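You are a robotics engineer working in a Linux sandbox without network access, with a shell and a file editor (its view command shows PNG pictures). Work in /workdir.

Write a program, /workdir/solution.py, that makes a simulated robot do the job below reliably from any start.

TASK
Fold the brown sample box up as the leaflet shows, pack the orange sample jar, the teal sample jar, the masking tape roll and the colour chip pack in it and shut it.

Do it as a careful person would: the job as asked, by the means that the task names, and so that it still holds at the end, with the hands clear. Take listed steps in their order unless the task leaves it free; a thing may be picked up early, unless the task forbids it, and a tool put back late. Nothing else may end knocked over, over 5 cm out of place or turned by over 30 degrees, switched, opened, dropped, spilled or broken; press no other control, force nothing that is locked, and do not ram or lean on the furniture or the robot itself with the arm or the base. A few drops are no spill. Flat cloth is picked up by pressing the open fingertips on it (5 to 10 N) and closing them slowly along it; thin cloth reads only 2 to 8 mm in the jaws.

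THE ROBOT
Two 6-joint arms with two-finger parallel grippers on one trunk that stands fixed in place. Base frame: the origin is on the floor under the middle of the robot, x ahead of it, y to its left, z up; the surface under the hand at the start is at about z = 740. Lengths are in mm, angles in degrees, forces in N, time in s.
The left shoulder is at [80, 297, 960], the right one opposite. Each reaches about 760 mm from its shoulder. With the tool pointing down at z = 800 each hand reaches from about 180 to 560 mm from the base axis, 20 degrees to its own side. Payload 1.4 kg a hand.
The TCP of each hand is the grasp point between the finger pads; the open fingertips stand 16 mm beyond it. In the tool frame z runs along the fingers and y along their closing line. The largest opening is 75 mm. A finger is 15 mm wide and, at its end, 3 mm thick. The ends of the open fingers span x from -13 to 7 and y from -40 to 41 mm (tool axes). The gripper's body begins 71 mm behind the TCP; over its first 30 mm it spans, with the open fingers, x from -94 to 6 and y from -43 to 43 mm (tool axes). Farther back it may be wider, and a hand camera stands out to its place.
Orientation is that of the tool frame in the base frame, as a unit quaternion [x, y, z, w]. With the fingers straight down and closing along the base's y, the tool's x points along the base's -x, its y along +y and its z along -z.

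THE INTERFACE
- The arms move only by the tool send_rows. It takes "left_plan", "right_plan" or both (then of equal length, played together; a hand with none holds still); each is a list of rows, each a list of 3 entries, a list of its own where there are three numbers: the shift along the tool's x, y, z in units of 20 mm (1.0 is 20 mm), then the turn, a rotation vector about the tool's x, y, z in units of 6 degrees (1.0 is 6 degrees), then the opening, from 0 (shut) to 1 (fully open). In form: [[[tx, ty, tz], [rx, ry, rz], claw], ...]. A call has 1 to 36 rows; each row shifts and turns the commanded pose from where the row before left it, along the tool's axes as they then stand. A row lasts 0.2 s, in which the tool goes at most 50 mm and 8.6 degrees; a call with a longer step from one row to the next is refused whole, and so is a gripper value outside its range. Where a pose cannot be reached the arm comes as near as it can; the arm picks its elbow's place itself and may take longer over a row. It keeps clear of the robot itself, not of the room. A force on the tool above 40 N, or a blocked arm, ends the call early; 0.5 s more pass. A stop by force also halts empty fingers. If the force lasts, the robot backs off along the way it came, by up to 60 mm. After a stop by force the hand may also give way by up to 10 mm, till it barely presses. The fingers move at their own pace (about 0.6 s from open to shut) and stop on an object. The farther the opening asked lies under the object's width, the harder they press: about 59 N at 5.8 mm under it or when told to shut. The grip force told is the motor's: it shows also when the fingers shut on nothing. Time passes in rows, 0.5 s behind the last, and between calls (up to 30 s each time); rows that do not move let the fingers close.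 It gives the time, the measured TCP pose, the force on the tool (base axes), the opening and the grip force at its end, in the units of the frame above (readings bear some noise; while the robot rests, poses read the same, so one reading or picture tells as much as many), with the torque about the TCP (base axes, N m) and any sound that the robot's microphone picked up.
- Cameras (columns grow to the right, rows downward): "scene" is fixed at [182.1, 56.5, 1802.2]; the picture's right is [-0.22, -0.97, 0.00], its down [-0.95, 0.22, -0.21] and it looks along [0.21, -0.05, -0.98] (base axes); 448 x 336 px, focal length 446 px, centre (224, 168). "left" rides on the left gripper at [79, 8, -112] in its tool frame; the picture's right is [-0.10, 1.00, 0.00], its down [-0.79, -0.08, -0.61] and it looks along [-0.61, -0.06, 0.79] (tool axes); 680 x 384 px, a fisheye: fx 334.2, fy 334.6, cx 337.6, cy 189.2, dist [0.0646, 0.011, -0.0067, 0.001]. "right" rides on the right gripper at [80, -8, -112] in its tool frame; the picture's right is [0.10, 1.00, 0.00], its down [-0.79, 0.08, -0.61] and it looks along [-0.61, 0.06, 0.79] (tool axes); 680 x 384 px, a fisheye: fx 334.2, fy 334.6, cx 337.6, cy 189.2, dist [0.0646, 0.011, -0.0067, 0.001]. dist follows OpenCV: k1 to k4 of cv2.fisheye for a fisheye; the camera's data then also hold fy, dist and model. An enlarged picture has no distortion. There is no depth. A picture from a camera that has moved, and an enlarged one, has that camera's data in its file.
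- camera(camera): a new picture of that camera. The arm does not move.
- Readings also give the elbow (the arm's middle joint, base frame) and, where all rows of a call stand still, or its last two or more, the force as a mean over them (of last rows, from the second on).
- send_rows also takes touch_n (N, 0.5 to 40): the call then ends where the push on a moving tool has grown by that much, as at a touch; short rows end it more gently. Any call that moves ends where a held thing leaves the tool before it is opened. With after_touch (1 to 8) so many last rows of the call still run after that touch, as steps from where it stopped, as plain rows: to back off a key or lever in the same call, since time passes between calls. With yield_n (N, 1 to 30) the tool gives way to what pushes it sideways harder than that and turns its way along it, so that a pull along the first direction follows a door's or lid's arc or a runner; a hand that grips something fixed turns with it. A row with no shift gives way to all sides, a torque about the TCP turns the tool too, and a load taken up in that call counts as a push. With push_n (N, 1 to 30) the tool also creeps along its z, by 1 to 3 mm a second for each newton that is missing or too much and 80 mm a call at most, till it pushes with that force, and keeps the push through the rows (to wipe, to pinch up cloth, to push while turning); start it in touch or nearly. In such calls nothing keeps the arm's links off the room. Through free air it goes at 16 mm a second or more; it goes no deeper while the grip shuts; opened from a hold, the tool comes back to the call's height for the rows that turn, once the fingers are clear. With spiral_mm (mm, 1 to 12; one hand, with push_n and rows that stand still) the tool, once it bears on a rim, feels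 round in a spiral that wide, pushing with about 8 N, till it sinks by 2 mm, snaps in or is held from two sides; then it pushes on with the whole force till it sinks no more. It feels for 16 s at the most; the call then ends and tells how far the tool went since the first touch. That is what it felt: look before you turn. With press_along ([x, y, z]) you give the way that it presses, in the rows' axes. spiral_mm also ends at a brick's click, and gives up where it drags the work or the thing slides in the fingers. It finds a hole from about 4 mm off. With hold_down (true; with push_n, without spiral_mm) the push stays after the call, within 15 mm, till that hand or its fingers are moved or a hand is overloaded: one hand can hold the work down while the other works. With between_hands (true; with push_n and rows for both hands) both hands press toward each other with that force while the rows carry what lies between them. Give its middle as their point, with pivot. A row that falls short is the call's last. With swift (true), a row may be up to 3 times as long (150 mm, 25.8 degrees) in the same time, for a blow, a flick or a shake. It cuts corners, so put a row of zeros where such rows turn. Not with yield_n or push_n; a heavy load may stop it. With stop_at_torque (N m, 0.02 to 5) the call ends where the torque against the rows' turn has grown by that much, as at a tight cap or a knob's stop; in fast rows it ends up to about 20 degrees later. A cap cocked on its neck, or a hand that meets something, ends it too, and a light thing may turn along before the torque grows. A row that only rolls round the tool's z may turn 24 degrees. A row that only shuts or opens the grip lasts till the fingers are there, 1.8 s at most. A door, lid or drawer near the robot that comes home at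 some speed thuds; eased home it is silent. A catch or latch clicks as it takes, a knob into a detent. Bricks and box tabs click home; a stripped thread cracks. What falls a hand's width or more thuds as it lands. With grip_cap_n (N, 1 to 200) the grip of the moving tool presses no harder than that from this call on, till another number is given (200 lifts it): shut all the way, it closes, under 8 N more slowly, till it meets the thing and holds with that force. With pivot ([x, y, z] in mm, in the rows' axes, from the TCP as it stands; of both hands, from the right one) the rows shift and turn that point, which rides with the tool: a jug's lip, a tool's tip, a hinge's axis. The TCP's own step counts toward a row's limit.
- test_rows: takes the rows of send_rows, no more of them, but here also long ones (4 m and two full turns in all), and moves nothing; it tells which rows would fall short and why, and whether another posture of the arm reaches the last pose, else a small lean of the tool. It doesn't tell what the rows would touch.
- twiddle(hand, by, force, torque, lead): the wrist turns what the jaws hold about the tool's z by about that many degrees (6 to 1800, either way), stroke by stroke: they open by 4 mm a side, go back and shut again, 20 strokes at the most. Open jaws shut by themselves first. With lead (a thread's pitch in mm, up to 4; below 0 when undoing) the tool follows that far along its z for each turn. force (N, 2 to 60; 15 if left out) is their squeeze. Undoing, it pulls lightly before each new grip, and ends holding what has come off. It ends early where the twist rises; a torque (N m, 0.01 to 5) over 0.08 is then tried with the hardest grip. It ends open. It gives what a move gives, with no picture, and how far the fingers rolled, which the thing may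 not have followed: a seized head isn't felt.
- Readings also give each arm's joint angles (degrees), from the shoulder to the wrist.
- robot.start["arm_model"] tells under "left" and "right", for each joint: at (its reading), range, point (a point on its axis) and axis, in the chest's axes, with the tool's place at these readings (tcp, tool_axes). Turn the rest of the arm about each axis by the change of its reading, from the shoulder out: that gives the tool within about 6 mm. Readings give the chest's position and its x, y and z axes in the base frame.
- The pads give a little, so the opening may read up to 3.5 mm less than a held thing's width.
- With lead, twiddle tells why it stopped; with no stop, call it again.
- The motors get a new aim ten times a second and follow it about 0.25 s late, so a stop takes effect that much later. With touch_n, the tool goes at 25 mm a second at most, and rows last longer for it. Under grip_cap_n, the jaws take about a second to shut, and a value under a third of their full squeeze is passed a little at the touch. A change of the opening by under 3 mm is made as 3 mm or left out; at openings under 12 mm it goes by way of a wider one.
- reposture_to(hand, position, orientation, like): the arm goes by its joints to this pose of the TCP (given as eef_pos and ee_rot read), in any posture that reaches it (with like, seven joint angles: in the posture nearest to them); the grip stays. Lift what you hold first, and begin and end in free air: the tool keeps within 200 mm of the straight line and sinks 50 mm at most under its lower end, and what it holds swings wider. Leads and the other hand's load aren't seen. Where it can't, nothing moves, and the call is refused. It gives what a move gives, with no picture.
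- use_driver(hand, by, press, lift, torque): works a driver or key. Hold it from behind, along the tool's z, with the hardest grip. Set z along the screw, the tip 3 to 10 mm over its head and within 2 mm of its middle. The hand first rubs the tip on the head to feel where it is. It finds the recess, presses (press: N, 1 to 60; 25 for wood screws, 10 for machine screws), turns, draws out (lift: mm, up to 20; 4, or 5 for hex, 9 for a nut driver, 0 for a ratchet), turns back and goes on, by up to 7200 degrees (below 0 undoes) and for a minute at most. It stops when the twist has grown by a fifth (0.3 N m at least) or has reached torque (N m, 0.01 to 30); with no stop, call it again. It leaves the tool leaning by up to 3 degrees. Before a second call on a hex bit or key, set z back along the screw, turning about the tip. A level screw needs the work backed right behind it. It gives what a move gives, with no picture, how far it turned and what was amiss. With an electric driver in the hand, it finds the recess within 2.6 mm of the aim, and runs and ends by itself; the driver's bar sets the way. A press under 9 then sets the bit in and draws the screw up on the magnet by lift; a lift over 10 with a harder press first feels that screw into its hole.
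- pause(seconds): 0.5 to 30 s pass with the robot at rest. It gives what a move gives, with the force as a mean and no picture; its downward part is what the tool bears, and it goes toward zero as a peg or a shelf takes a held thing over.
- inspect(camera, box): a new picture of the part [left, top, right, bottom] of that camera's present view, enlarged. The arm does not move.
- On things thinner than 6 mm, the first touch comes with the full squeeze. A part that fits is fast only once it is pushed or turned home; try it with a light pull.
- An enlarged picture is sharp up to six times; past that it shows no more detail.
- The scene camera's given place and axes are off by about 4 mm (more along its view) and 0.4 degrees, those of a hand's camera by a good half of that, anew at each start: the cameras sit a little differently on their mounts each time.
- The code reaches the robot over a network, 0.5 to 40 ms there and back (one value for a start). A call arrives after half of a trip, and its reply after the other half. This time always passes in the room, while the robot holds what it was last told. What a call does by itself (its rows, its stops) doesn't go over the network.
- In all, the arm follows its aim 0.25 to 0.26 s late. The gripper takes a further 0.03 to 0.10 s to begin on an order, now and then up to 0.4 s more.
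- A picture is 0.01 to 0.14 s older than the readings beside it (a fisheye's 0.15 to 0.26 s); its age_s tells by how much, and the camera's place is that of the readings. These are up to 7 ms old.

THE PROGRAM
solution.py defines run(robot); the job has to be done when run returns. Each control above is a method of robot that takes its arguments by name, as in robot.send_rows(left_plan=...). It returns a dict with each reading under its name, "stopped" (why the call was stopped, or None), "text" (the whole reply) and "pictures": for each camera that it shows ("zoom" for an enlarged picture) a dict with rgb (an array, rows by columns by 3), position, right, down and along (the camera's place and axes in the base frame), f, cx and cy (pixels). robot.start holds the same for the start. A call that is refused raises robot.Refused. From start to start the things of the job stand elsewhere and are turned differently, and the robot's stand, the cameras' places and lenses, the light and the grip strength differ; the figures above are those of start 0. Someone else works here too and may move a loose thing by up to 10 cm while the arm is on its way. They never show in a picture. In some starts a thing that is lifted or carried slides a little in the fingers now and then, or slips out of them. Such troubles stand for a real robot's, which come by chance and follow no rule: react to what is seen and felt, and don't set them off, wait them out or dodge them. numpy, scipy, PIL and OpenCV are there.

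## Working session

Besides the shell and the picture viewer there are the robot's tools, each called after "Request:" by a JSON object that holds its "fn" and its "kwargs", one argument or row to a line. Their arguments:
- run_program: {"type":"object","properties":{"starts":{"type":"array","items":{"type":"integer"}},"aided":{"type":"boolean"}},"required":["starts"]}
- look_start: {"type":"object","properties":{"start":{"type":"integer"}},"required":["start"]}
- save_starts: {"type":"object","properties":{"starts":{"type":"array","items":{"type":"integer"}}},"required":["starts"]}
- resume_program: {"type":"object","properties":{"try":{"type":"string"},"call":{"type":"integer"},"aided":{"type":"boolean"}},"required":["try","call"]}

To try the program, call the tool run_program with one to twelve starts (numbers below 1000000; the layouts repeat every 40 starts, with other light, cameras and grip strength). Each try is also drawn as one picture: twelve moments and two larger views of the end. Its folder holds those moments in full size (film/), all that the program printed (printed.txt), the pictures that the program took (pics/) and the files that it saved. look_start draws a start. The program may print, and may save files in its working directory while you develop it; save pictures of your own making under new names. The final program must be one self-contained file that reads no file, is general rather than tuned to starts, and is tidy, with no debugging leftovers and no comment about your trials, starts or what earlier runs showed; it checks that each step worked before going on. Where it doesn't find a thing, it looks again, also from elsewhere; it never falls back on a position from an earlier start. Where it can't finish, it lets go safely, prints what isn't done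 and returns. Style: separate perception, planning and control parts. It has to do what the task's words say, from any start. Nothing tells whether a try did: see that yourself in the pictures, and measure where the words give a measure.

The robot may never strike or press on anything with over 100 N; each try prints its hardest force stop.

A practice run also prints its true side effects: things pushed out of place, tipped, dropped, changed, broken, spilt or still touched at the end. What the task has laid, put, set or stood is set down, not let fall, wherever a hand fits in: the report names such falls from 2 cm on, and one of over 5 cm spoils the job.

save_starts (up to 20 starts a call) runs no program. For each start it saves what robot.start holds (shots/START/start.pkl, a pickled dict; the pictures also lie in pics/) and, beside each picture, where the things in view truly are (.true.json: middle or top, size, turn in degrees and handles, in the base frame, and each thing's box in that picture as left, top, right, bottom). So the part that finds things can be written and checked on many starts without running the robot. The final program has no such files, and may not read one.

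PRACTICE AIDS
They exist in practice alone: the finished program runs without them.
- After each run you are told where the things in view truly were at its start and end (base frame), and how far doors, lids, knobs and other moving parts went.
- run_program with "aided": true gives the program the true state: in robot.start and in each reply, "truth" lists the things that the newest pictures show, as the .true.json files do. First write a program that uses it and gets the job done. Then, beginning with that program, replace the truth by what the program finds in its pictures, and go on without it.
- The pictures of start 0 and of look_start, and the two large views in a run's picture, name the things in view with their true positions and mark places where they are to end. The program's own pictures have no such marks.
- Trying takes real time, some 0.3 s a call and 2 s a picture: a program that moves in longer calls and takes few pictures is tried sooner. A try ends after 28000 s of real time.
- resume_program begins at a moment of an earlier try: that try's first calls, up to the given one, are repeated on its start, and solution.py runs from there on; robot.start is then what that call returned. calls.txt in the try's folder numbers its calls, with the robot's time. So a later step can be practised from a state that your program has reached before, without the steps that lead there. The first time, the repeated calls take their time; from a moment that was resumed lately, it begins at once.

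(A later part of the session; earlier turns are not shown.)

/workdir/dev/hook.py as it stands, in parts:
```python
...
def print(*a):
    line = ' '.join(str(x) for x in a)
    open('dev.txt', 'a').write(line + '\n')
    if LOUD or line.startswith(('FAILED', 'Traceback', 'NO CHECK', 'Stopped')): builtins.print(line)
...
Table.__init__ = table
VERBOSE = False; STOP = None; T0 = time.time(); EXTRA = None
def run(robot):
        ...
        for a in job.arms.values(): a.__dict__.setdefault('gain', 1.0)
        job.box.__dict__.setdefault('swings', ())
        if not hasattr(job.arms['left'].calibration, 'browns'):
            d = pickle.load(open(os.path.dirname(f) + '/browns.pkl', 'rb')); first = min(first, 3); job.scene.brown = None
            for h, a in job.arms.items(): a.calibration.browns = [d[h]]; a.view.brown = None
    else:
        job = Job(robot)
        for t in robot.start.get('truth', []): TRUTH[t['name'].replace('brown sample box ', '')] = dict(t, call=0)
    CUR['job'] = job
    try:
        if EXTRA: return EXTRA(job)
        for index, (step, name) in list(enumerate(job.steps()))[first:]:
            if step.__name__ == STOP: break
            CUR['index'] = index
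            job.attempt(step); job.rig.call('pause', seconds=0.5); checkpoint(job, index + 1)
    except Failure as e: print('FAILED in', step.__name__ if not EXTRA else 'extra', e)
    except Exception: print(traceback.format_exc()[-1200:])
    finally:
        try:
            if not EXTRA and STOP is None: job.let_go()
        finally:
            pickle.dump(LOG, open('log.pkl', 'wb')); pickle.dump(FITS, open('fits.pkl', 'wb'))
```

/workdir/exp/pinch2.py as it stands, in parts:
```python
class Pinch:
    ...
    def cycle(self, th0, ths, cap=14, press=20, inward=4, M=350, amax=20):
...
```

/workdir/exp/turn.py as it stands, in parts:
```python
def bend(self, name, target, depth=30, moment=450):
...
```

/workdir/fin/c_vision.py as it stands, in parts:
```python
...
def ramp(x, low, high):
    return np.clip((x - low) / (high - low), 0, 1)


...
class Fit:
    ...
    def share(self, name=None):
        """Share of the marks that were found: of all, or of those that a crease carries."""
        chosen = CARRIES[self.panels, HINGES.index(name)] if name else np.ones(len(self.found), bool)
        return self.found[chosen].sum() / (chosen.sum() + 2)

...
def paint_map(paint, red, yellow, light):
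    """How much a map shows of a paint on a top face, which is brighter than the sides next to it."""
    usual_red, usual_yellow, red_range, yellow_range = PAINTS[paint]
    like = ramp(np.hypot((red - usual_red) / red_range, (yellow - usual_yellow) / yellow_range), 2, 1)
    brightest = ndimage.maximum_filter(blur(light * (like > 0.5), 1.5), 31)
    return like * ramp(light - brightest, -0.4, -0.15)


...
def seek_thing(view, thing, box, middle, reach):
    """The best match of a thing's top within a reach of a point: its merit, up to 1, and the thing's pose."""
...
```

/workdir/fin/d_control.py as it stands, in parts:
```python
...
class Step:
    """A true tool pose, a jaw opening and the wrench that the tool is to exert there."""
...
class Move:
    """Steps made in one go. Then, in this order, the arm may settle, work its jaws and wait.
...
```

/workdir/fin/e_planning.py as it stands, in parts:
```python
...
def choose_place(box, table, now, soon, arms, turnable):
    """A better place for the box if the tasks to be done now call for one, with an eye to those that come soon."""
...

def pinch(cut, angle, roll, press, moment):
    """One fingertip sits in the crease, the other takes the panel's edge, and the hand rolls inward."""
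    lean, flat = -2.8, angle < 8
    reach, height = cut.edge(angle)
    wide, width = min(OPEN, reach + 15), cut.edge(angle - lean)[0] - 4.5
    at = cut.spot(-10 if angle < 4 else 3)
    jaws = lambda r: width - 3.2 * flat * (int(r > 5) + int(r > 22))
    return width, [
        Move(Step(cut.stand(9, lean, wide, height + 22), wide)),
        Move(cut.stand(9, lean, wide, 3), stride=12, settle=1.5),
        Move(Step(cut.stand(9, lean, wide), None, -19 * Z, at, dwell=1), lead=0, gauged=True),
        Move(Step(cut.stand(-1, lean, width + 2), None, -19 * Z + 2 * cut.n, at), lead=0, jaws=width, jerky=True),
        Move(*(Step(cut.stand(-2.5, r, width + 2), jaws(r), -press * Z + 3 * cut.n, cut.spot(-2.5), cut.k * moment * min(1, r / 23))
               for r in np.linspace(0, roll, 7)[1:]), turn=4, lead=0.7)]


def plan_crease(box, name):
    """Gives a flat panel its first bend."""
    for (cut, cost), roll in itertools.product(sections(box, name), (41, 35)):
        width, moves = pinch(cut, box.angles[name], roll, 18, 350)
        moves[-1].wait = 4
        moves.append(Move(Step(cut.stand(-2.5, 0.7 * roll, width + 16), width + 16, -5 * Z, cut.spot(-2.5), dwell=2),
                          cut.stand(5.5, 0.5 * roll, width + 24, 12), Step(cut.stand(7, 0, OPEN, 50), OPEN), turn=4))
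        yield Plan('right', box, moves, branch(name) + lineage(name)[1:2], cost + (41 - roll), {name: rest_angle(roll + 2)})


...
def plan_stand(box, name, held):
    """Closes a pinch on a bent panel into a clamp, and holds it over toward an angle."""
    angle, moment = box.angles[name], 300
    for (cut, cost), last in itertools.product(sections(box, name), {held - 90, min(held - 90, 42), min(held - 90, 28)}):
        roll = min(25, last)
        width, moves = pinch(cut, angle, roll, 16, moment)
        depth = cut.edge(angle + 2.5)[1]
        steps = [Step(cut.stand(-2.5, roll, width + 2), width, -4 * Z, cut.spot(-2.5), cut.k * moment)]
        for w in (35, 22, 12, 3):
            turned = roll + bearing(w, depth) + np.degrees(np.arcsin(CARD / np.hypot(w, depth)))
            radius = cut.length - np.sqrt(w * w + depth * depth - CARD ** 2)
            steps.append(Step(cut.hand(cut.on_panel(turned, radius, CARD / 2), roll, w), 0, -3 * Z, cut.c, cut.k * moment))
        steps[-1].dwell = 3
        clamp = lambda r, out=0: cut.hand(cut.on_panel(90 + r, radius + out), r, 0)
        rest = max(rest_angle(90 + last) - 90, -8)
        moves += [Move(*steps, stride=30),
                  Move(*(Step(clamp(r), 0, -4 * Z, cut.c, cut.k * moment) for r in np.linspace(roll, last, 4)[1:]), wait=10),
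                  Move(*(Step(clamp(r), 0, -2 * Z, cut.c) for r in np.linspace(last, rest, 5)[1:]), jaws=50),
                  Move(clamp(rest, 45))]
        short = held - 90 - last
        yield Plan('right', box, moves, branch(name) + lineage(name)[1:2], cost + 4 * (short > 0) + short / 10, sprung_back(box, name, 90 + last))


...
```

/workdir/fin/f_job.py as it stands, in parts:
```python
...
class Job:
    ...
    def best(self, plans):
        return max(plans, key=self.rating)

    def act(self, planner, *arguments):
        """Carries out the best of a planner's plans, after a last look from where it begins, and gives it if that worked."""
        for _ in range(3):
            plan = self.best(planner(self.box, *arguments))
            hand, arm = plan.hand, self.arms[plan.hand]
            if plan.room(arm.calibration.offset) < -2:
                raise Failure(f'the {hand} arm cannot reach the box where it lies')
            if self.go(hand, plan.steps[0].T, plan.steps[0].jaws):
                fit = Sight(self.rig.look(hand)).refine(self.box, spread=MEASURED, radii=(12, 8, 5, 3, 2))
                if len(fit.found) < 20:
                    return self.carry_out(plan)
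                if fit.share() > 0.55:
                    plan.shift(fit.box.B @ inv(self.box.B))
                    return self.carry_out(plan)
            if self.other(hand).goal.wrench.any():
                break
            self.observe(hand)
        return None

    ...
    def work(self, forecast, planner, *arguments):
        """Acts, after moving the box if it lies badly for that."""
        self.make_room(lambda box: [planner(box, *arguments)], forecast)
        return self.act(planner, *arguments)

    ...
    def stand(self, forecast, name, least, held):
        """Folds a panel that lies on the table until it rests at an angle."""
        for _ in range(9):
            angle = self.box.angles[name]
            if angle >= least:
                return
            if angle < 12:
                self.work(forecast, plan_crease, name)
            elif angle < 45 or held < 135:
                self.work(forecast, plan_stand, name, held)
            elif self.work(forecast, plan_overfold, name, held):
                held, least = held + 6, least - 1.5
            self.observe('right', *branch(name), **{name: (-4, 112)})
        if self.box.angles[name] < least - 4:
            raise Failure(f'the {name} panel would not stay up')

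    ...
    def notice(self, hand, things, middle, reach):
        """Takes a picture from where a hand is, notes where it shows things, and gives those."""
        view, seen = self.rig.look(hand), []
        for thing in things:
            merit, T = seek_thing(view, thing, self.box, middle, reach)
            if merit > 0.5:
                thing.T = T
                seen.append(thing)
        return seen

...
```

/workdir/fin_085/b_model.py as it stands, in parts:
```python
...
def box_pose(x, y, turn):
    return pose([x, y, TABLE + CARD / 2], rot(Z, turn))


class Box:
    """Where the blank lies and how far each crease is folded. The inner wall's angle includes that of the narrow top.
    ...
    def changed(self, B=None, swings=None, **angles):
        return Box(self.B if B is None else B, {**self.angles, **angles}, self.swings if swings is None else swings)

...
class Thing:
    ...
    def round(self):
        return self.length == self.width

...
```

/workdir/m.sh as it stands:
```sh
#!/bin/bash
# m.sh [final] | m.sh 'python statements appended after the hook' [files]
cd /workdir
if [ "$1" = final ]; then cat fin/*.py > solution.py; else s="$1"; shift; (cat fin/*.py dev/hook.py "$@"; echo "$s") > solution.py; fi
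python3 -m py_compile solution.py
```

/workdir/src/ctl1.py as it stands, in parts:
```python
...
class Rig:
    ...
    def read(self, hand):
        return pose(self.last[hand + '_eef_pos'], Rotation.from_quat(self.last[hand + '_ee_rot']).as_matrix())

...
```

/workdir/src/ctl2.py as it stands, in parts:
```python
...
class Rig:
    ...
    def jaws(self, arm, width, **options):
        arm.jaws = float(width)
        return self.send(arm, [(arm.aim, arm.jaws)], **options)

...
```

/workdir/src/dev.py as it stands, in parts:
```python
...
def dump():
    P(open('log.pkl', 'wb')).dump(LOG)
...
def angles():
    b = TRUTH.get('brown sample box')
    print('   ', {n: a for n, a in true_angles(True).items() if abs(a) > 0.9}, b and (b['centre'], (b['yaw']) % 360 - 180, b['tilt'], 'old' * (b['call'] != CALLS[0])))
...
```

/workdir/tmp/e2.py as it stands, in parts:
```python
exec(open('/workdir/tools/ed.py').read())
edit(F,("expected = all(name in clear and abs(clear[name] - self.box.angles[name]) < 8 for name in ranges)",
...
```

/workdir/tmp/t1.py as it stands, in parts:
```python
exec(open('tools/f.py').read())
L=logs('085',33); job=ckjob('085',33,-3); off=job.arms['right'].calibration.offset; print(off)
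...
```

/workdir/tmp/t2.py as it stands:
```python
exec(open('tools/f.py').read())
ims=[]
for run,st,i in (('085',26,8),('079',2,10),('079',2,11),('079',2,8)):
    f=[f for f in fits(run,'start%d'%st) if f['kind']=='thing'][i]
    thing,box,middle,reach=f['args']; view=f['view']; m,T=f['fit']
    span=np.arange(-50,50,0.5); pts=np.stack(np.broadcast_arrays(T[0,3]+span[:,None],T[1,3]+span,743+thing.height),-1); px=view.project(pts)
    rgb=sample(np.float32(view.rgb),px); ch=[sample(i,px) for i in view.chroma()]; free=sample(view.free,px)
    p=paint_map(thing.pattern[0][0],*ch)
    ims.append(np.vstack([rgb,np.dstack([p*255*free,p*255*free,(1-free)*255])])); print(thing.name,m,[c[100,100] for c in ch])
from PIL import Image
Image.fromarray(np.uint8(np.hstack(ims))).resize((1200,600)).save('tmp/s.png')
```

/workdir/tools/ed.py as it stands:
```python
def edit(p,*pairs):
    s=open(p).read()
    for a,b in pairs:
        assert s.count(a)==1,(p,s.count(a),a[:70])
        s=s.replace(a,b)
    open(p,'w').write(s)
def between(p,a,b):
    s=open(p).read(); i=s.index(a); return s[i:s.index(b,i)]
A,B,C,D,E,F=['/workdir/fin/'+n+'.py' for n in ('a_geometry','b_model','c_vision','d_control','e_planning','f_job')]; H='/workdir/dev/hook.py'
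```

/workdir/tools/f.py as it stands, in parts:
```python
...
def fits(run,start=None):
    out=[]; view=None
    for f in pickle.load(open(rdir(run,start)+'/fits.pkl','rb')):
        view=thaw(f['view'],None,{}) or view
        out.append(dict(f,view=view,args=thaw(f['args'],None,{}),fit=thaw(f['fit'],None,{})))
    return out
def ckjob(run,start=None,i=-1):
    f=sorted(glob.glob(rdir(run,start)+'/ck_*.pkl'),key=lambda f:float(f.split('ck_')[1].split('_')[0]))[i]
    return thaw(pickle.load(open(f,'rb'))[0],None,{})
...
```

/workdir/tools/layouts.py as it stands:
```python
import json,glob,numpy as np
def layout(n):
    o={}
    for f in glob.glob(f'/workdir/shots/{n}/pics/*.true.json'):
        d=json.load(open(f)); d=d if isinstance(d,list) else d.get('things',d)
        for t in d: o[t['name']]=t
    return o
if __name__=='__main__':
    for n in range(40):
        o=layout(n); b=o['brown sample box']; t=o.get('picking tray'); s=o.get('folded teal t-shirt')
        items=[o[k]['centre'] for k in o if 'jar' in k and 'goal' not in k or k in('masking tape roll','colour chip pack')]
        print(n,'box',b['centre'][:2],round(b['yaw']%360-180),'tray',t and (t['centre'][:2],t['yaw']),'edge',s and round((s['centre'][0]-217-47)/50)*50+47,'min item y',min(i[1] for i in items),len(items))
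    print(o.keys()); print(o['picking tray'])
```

View /workdir/tmp/s.png

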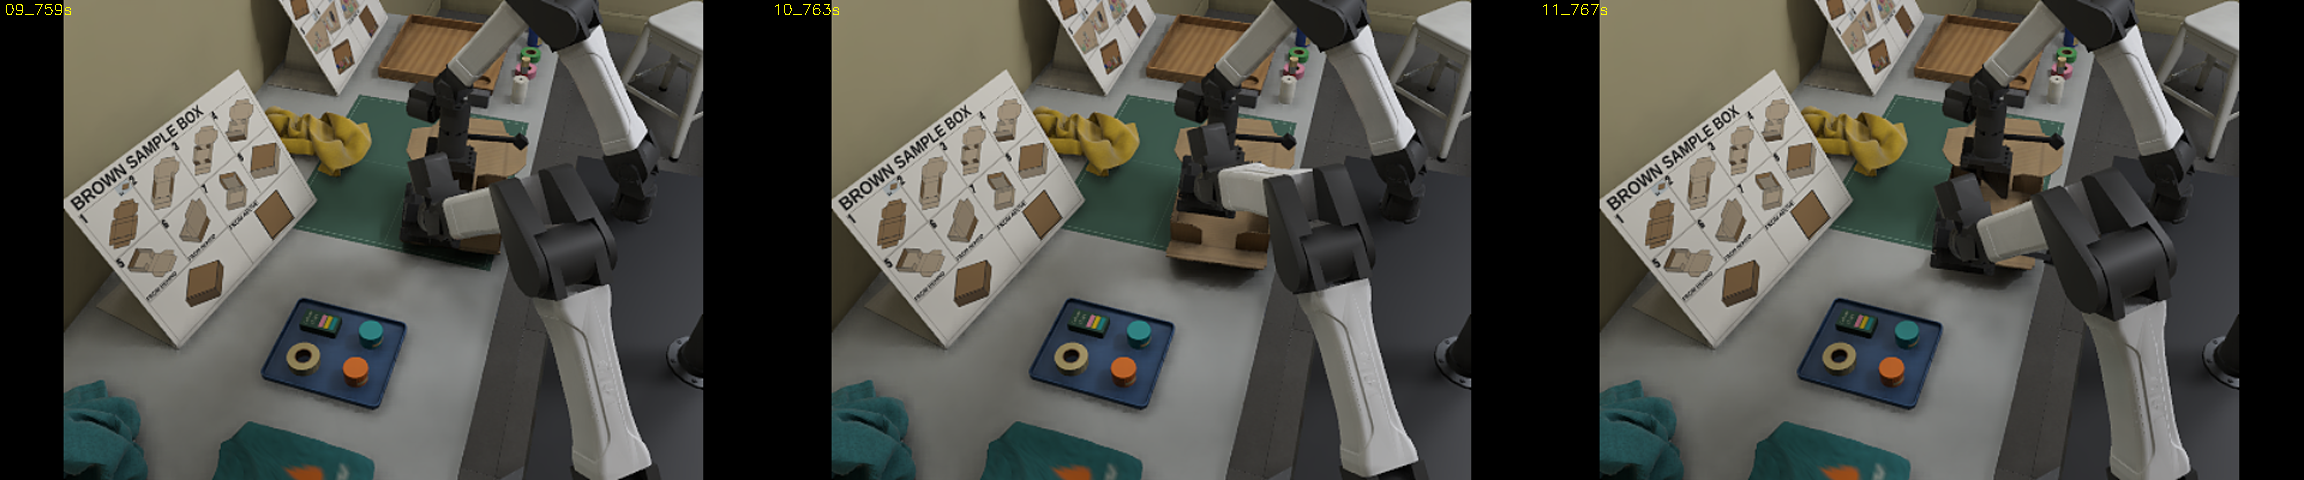

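```bash
cd /workdir; sed -i 's/rgb=sample(np.float32(view.rgb),px)/rgb=np.dstack([sample(np.float32(view.rgb[...,k]),px) for k in range(3)])/; s/resize((1200,600))/resize((1000,500))/' tmp/t2.py; python3 tmp/t2.py && echo ok; sed -n 18,94p fin/c_vision.py
```

```text
orange sample jar 0.5068216 [np.float32(0.71078163), np.float32(1.5976071), np.float32(3.8512287)]
teal sample jar 0.7912948 [np.float32(-1.4217613), np.float32(0.045018654), np.float32(4.244024)]
teal sample jar 0.668059 [np.float32(-1.4443802), np.float32(0.033085056), np.float32(4.2314262)]
orange sample jar 0.7718029 [np.float32(0.71818477), np.float32(1.3284992), np.float32(4.2666774)]
ok
class View:
    """A picture with its camera. `free` marks the pixels that no hand hides, `brown` is the card's colour in this camera."""

    def __init__(self, picture, brown=None):
        self.rgb = picture['rgb']
        self.T = pose(picture['position'], Rotation.from_matrix(
            np.column_stack([picture['right'], picture['down'], picture['along']])).as_matrix())
        self.f = np.array([picture['f'], picture.get('fy', picture['f'])])
        self.c = np.array([picture['cx'], picture['cy']]) - 0.5
        self.dist = picture.get('dist') if picture.get('model') == 'fisheye' else None
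        self.free = np.pad(np.ones(np.array(self.rgb.shape[:2]) - 6, np.float32), 3)
        self.brown = brown

    @property
    def eye(self):
        return self.T[:3, 3]

    def project(self, points):
        p = apply(inv(self.T), points)
        if self.dist is None:
            return p[..., :2] / np.maximum(p[..., 2:], 1e-3) * self.f + self.c
        r = np.maximum(np.hypot(p[..., 0], p[..., 1]), 1e-9)
        t = np.minimum(np.arctan2(r, p[..., 2]), 1.6)
        return p[..., :2] * (t * self.stretch(t) / r)[..., None] * self.f + self.c

    def stretch(self, t):
        k, t2 = self.dist, t * t
        return 1 + t2 * (k[0] + t2 * (k[1] + t2 * (k[2] + t2 * k[3])))

    def rays(self, pixels):
        m = (np.asarray(pixels, float) - self.c) / self.f
        if self.dist is None:
            d = np.concatenate([m, np.ones_like(m[..., :1])], -1)
        else:
            t = r = np.maximum(np.hypot(m[..., 0], m[..., 1]), 1e-9)
            for _ in range(8):
                t = r / self.stretch(t)
            d = np.concatenate([m * (np.sin(t) / r)[..., None], np.cos(t)[..., None]], -1)
        return unit(d) @ self.T[:3, :3].T

    def on_plane(self, pixels, z):
        d = self.rays(pixels)
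        return self.eye + d * ((z - self.eye[2]) / d[..., 2:])

    def hide_hand(self, T, width):
        """Marks the fingers and the body of a hand as hidden."""
        profile = [(0, -6), (20, -23), (40, -40), (54, -58), (64, -78), (72, -98), (82, -98)]
        parts = [list(itertools.product((-96, 8), np.linspace(-50, 50, 5), (-64, -100)))]
        for side in (1, -1):
            parts.append([(x, side * (width / 2 + y), TIP - s) for s, back in profile
                          for x in (8, back) for y in (0, 3 + 0.33 * s)])
        mask = np.zeros(self.free.shape, np.uint8)
        for part in parts:
            cv2.fillConvexPoly(mask, cv2.convexHull(self.project(apply(T, part)).astype(np.int32)), 1)
        self.free[cv2.dilate(mask, np.ones((15, 15))) > 0] = 0

    def hide(self, points, radius):
        """Marks balls round some points as hidden."""
        for pixel, far in zip(self.project(points), np.linalg.norm(points - self.eye, axis=1)):
            if abs(pixel).max() < 2000:
                cv2.circle(self.free, pixel.astype(int).tolist(), int(self.f[0] * radius / far), 0, -1)

    def chroma(self):
        """Logarithms of red over green, of green over blue and of the brightness."""
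        level = np.log(blur(self.rgb, 0.6) + 4)
        return level[..., 0] - level[..., 1], level[..., 1] - level[..., 2], level.mean(-1)

    def card_colour(self, blank=None):
        """The usual colour of the brown pixels; given the flat blank, of those that show it."""
        red, yellow, light = self.chroma()
        brown = (red > 0.1) & (red < 0.42) & (yellow > 0.12) & (yellow < 0.55) & (light > 4.2)
        if blank:
            rows, columns = np.indices(brown.shape)
            u, v, _ = np.moveaxis(apply(inv(blank.B), self.on_plane(np.dstack([columns, rows]), TABLE)), -1, 0)
            brown &= (abs(u) < 80) & (v > -330) & (v < 180)
        return (np.median(red[brown]), np.median(yellow[brown])) if brown.sum() > 200 else (0.2, 0.3)
```

```bash
cd /workdir; cat > tmp/e.py <<'E'
exec(open('tools/ed.py').read())
edit(C,("    like = ramp(np.hypot((red - usual_red) / red_range, (yellow - usual_yellow) / yellow_range), 2, 1)",
"    like = ramp(np.hypot((red.clip(-1, 0.68) - usual_red) / red_range, (yellow.clip(-1, 1.15) - usual_yellow) / yellow_range), 2, 1)"),
("which is brighter than the sides next to it.","which is brighter than the sides next to it, however vivid it is."))
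edit(E,("def pinch(cut, angle, roll, press, moment):","def pinch(cut, angle, roll, press, push, moment):"),
("""        Move(Step(cut.stand(9, lean, wide), None, -19 * Z, at, dwell=1), lead=0, gauged=True),
        Move(Step(cut.stand(-1, lean, width + 2), None, -19 * Z + 2 * cut.n, at), lead=0, jaws=width, jerky=True),
        Move(*(Step(cut.stand(-2.5, r, width + 2), jaws(r), -press * Z + 3 * cut.n,""",
"""        Move(Step(cut.stand(9, lean, wide), None, -19 * Z, at, dwell=1), lead=0, gauged=True),
        Move(Step(cut.stand(-1, lean, width + 2), None, -19 * Z + 0.6 * push * cut.n, at), lead=0, jaws=width, jerky=True),
        Move(*(Step(cut.stand(-2.5, r, width + 2), jaws(r), -press * Z + push * cut.n,"""),
("def plan_crease(box, name):\n    \"\"\"Gives a flat panel its first bend.\"\"\"","PINCHES = ((21, 7), (21, 10), (18, 4), (24, 7))\n\n\ndef plan_crease(box, name, forces=PINCHES[0]):\n    \"\"\"Gives a flat panel its first bend, with given forces downward and inward.\"\"\""),
("roll, 18, 350)","roll, *forces, 350)"),("pinch(cut, angle, roll, 16, moment)","pinch(cut, angle, roll, 16, 3, moment)"))
edit(F,("        for _ in range(9):\n            angle","        pinches = itertools.cycle(PINCHES)\n        for _ in range(10):\n            angle"),("self.work(forecast, plan_crease, name)","self.work(forecast, plan_crease, name, next(pinches))"))
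E
python3 tmp/e.py; sed -i 's/for W in (0,0.6,1)/for W in (0,)/' tmp/t2.py; cat > tmp/t2.py <<'E'
exec(open('tools/f.py').read())
out=[]
for run,st in (('079',2),('085',26),('085',33)):
    for i,f in enumerate([f for f in fits(run,'start%d'%st) if f['kind']=='thing']):
        if st==26 and 12<i: continue
        m0,T0=f['fit']
        thing,box,middle,reach=f['args']; v=f['view']; o=thing.name[:2]
        m,T=seek_thing(v,thing,box,middle,reach); o+=' %.2f %s'%(m,str((T[:2,3]-T0[:2,3]).round().astype(int)).replace(' ',',').replace('[0,0]',''))
        out.append(o)
print(' | '.join(out))
E
python3 tmp/t2.py; sed -n 183,312p fin/c_vision.py
```

```text
or 0.99 [2,2] | te 0.99  | ma 0.56  | co 1.03  | ma 0.57  | ma 0.15 [,100,-117] | ma 1.00  | ma 1.00  | or 1.00  | or 0.99  | te 0.99  | te 0.84 [0,2] | ma 0.99  | ma 0.98  | co 0.25  | co 1.06  | co 1.03  | co 1.06  | or 0.99  | te 0.99 [2,0] | ma 0.38  | co 0.96  | ma 0.38  | ma 0.27  | ma 0.99  | ma 1.00  | or 0.99  | or 0.99  | or 0.99 [2,0] | or 0.99  | or 0.98 [2,2] | or 1.00  | te 0.98  | ma 0.60  | co 1.04  | ma 0.60  | ma 0.13 [,0,-2] | ma 0.94  | ma 1.00  | or 1.00  | or 0.99 [,2,-2] | te 0.99  | te 0.90  | ma 1.00  | ma 0.89  | co 1.05  | co 1.07 
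class Sight:
    """Fits the model of the box to one picture."""

    def __init__(self, view):
        self.view = view
        red, yellow, light = view.chroma()
        usual = view.brown or view.card_colour()
        red, yellow = red - usual[0], yellow - usual[1]
        self.card = (ramp(red, -0.2, -0.04) * ramp(yellow - 1.5 * np.maximum(red, 0), 0.55, 0.3)).astype(np.float32)
        filled = cv2.morphologyEx(light, cv2.MORPH_CLOSE, np.ones((7, 7)))
        self.holes = ramp(filled - light, 0.12, 0.6) * ramp(blur(self.card, 0.8), 0.3, 0.6)
        self.light, self.blurred = light, {}

    def response(self, marks, pixels, scale):
        """How well pixels (marks by alternatives) show their marks, from 0 to 1."""
        if scale not in self.blurred:
            sigma = max(scale, 1.2)
            self.blurred[scale] = (blur(self.card, 0.6 * scale), blur(self.light, 0.6 * scale),
                                   blur(self.holes, sigma) * (1.5 + 1.2 * sigma))
        card, light, holes = self.blurred[scale]
        step = 1.3 * scale * marks.normal[:, None]
        inner, outer, response = pixels - step, pixels + step, np.zeros(pixels.shape[:2])
        outline, shade, flutes = (marks.kind == kind for kind in (OUTLINE, SHADE, FLUTES))
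        inside, outside = sample(card, inner), sample(card, outer)
        contrast = abs(sample(light, inner) - sample(light, outer))
        response[outline] = (inside - outside + 0.7 * inside * ramp(outside, 0.3, 0.6) * contrast / (contrast + 0.25))[outline]
        response[shade] = (contrast / (contrast + 0.12) * ramp((inside + outside) / 2, 0.5, 0.8))[shade]
        response[flutes] = np.tanh(sample(holes, pixels[flutes]))
        return response

    def merit(self, marks, pixels, scale):
        shown = sample(self.view.free, pixels) > 0.9
        return ((self.response(marks, pixels, scale) - 0.3) * shown).sum(0)

    def seek_place(self, box, reach, turn, scale):
        """The best place on the table within a reach and a turn of the present one."""
        marks = Marks(self.view, box, every=2)
        spacing = scale * np.linalg.norm(self.view.eye - box.at(0, 0)) / self.view.f[0]
        steps = lambda limit, step: np.linspace(-limit, limit, 2 * int(limit / step + 1) + 1)
        shifts = np.array(list(itertools.product(steps(reach, spacing), steps(reach, spacing), [0])))
        middle, found = marks.point.mean(0) if len(marks.point) else box.at(0, 0), []
        for angle in steps(turn, 0.35 * spacing):
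            D = about(middle, Z, angle)
            merit = self.merit(marks, self.view.project(apply(D, marks.point)[:, None] + shifts), scale)
            merit -= 0.5 * (np.linalg.norm(shifts, axis=1) / reach + abs(angle) / turn)
            found.append((merit.max(), angle, pose(shifts[merit.argmax()]) @ D))
        return box.changed(max(found, key=lambda entry: entry[:2])[2] @ box.B)

    def seek_angles(self, box, ranges, earlier):
        """The best angles of some creases by this picture and earlier ones, each with the pose that it gave the box."""
        def merit(angles):
            marks = [(sight, Marks(sight.view, box.changed(B, **angles), every=2)) for sight, B in [(self, box.B), *earlier]]
            return (sum(sight.merit(each, each.pixel[:, None], 3)[0] for sight, each in marks)
                    - 0.01 * sum(abs(angle - box.angles[name]) for name, angle in angles.items()))

        angles = {name: box.angles[name] for name in ranges}
        for name, (low, high) in list(ranges.items()) * min(len(ranges), 2):
            step = 2 if name in ('back', 'lid') else 4
            angles = max(({**angles, name: angle} for angle in np.arange(low, high + step, step)), key=merit)
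        return box.changed(**angles)

    def locate(self, box, loose, ranges, earlier=()):
        """Finds the box, first near where it is expected; `ranges` gives creases that may be anywhere between two angles."""
        fits, guesses = [], [box]
        if len(ranges) > 1:
            guesses += [box.changed(**dict(zip(ranges, angles)))
                        for angles in itertools.product(*(np.linspace(*span, 4)[1:3] for span in ranges.values()))]
        for wide in (False, True):
            if not any(fit.share() > 0.72 for fit in fits):
                places = [self.seek_place(self.seek_place(guess, 120, 30, 12) if wide else guess, 18, 6, 5) for guess in guesses]
                states = places[:1] + [self.seek_angles(placed, ranges, earlier) for placed in places if ranges]
                fits += [self.refine(state, loose) for state in states]
        return max(fits, key=lambda fit: fit.found.sum() - 0.7 * len(fit.found))

    def locate_flat(self, box, wide):
        """Finds the flat blank when the camera's height and tilt are in doubt too."""
        if wide:
            box = self.seek_place(box, 120, 20, 14)
        return self.refine(self.seek_place(box, 25, 6, 7), spread=ADRIFT, radii=(24, 16, 10, 6, 4, 3, 2))

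    def refine(self, box, loose=(), spread=LEVEL, radii=(8, 5, 3, 2)):
        """Least squares on the marks."""
        prior = foreknowledge(loose, spread)
        total = np.zeros(len(prior))
        for radius in radii:
            marks = Marks(self.view, box)
            offsets = np.arange(-radius, radius + 0.1, 0.25)
            pixels = marks.pixel[:, None] + offsets[:, None] * marks.normal[:, None]
            response = self.response(marks, pixels, 1) * (sample(self.view.free, pixels) > 0.9)
            best = (response * (1 - 0.3 * (offsets / radius) ** 2)).argmax(1)
            near = np.maximum(response - 0.7 * response[np.arange(len(best)), best, None], 0)
            near *= abs(offsets - offsets[best, None]) < 2.1
            miss = (near * offsets).sum(1) / np.maximum(near.sum(1), 1e-9)
            trust = ramp(response.max(1), 0.25, 0.6) * np.where(marks.kind == OUTLINE, 1, 0.6)
            J, change = marks.jacobian(), np.zeros(len(prior))
            for _ in range(6):
                weight = trust / (1 + ((miss - J @ change) / (0.3 + 0.2 * radius)) ** 2)
                information = J.T @ (J * weight[:, None]) + prior
                change = np.linalg.solve(information, J.T @ (weight * miss) - prior @ total)
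            total += change
            box = Box(box.B @ nudge(change), {name: box.angles[name] + turn for name, turn in zip(HINGES, change[6:])})
        found = (trust > 0.2) & (abs(miss - J @ change) < 1.3)
        return Fit(box, np.linalg.inv(information), marks.panel, found)


class Fit:
    """A box as fitted to a picture."""

    def __init__(self, box, covariance, panels, found):
        self.box, self.covariance, self.panels, self.found = box, covariance, panels, found

    def share(self, name=None):
        """Share of the marks that were found: of all, or of those that a crease carries."""
        chosen = CARRIES[self.panels, HINGES.index(name)] if name else np.ones(len(self.found), bool)
        return self.found[chosen].sum() / (chosen.sum() + 2)

    def spread(self, name):
        index = 6 + HINGES.index(name)
        return np.sqrt(self.covariance[index, index])

    @property
    def firm(self):
        deviation = np.sqrt(np.diag(self.covariance))
        return self.share() > 0.55 and deviation[:2].max() < 1.5 and deviation[5] < 0.7


GRID = 5.0
MAP_X, MAP_Y = np.arange(50, 900, GRID), np.arange(-800, 600, GRID)
```

```bash
cd /workdir; cat > tmp/e.py <<'E'
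exec(open('tools/ed.py').read())
edit(F,("merit > 0.5:","merit > 0.55:"),
("""        for _ in range(3):
            plan = self.best(planner""","""        for least in (0.55, 0.47, 0.42):
            plan = self.best(planner"""),("if fit.share() > 0.55:\n                    plan.shift","if fit.share() > least:\n                    plan.shift"))
edit(H,("""    CUR['job'] = job
    try:""","""    CUR['job'] = job
    if PROFILE:
        import cProfile; prof = cProfile.Profile(time.process_time); prof.enable()
    try:"""),("""            pickle.dump(LOG, open(""","""            if PROFILE: prof.disable(); prof.dump_stats('prof.out')
            print('cpu %.0f real %.0f' % (time.process_time(), time.time() - T0))
            pickle.dump(LOG, open("""),("VERBOSE = False;","VERBOSE = PROFILE = False;"))
E
python3 tmp/e.py; cat > tmp/t3.py <<'E'
exec(open('tools/f.py').read())
import cProfile,pstats
job=ckjob('085',33,4); print(job.box.place, {k:round(v) for k,v in job.box.angles.items()})
for fc in (forecast_wings,forecast_lid,forecast_front):
    box=job.box.changed(box_pose(330,-160,-20))
    if fc is forecast_lid: box=box.changed(flap=58)
    t=time.time(); pr=cProfile.Profile(); pr.enable()
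    B=choose_place(box,job.table,fc(box),[],job.arms,True); pr.disable(); print(fc.__name__,time.time()-t, B is not None and Box(B).place)
pstats.Stats(pr).sort_stats('tottime').print_stats(6)
E
python3 tmp/t3.py | cut -c1-140
```

```text
(np.float64(386.3005339884101), np.float64(-149.73018983006912), np.float64(9.670021836851129)) {'front': 0, 'top': 0, 'inner': 15, 'back': 
forecast_wings 3.832730293273926 (np.float64(340.0), np.float64(-130.0), np.float64(10.0))
forecast_lid 1.6209843158721924 (np.float64(410.0), np.float64(-160.0), np.float64(-5.0))
forecast_front 0.5575199127197266 (np.float64(440.0), np.float64(-160.0), np.float64(0.0))
         315326 function calls (314843 primitive calls) in 0.557 seconds

   Ordered by: internal time
   List reduced from 150 to 6 due to restriction <6>

   ncalls  tottime  percall  cumtime  percall filename:lineno(function)
    13231    0.104    0.000    0.104    0.000 {method 'reduce' of 'numpy.ufunc' objects}
    11950    0.057    0.000    0.057    0.000 {Rodrigues}
       52    0.053    0.001    0.076    0.001 <string>:166(body_clearance)
    12634    0.028    0.000    0.080    0.000 <string>:34(unit)
       52    0.024    0.000    0.048    0.001 <string>:114(solve_arm)
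```

```bash
cd /workdir; rm -rf fin_087; cp -r fin fin_087; ./m.sh "STOP=None; PROFILE=True"; du -sh runs; df -h /workdir | tail -1; free -g | head -2
```

```text
5.8G	runs
/dev/vda        252G  7.3G   74G   9% /
               total        used        free      shared  buff/cache   available
Mem:               3           0           2           0           1           3
```

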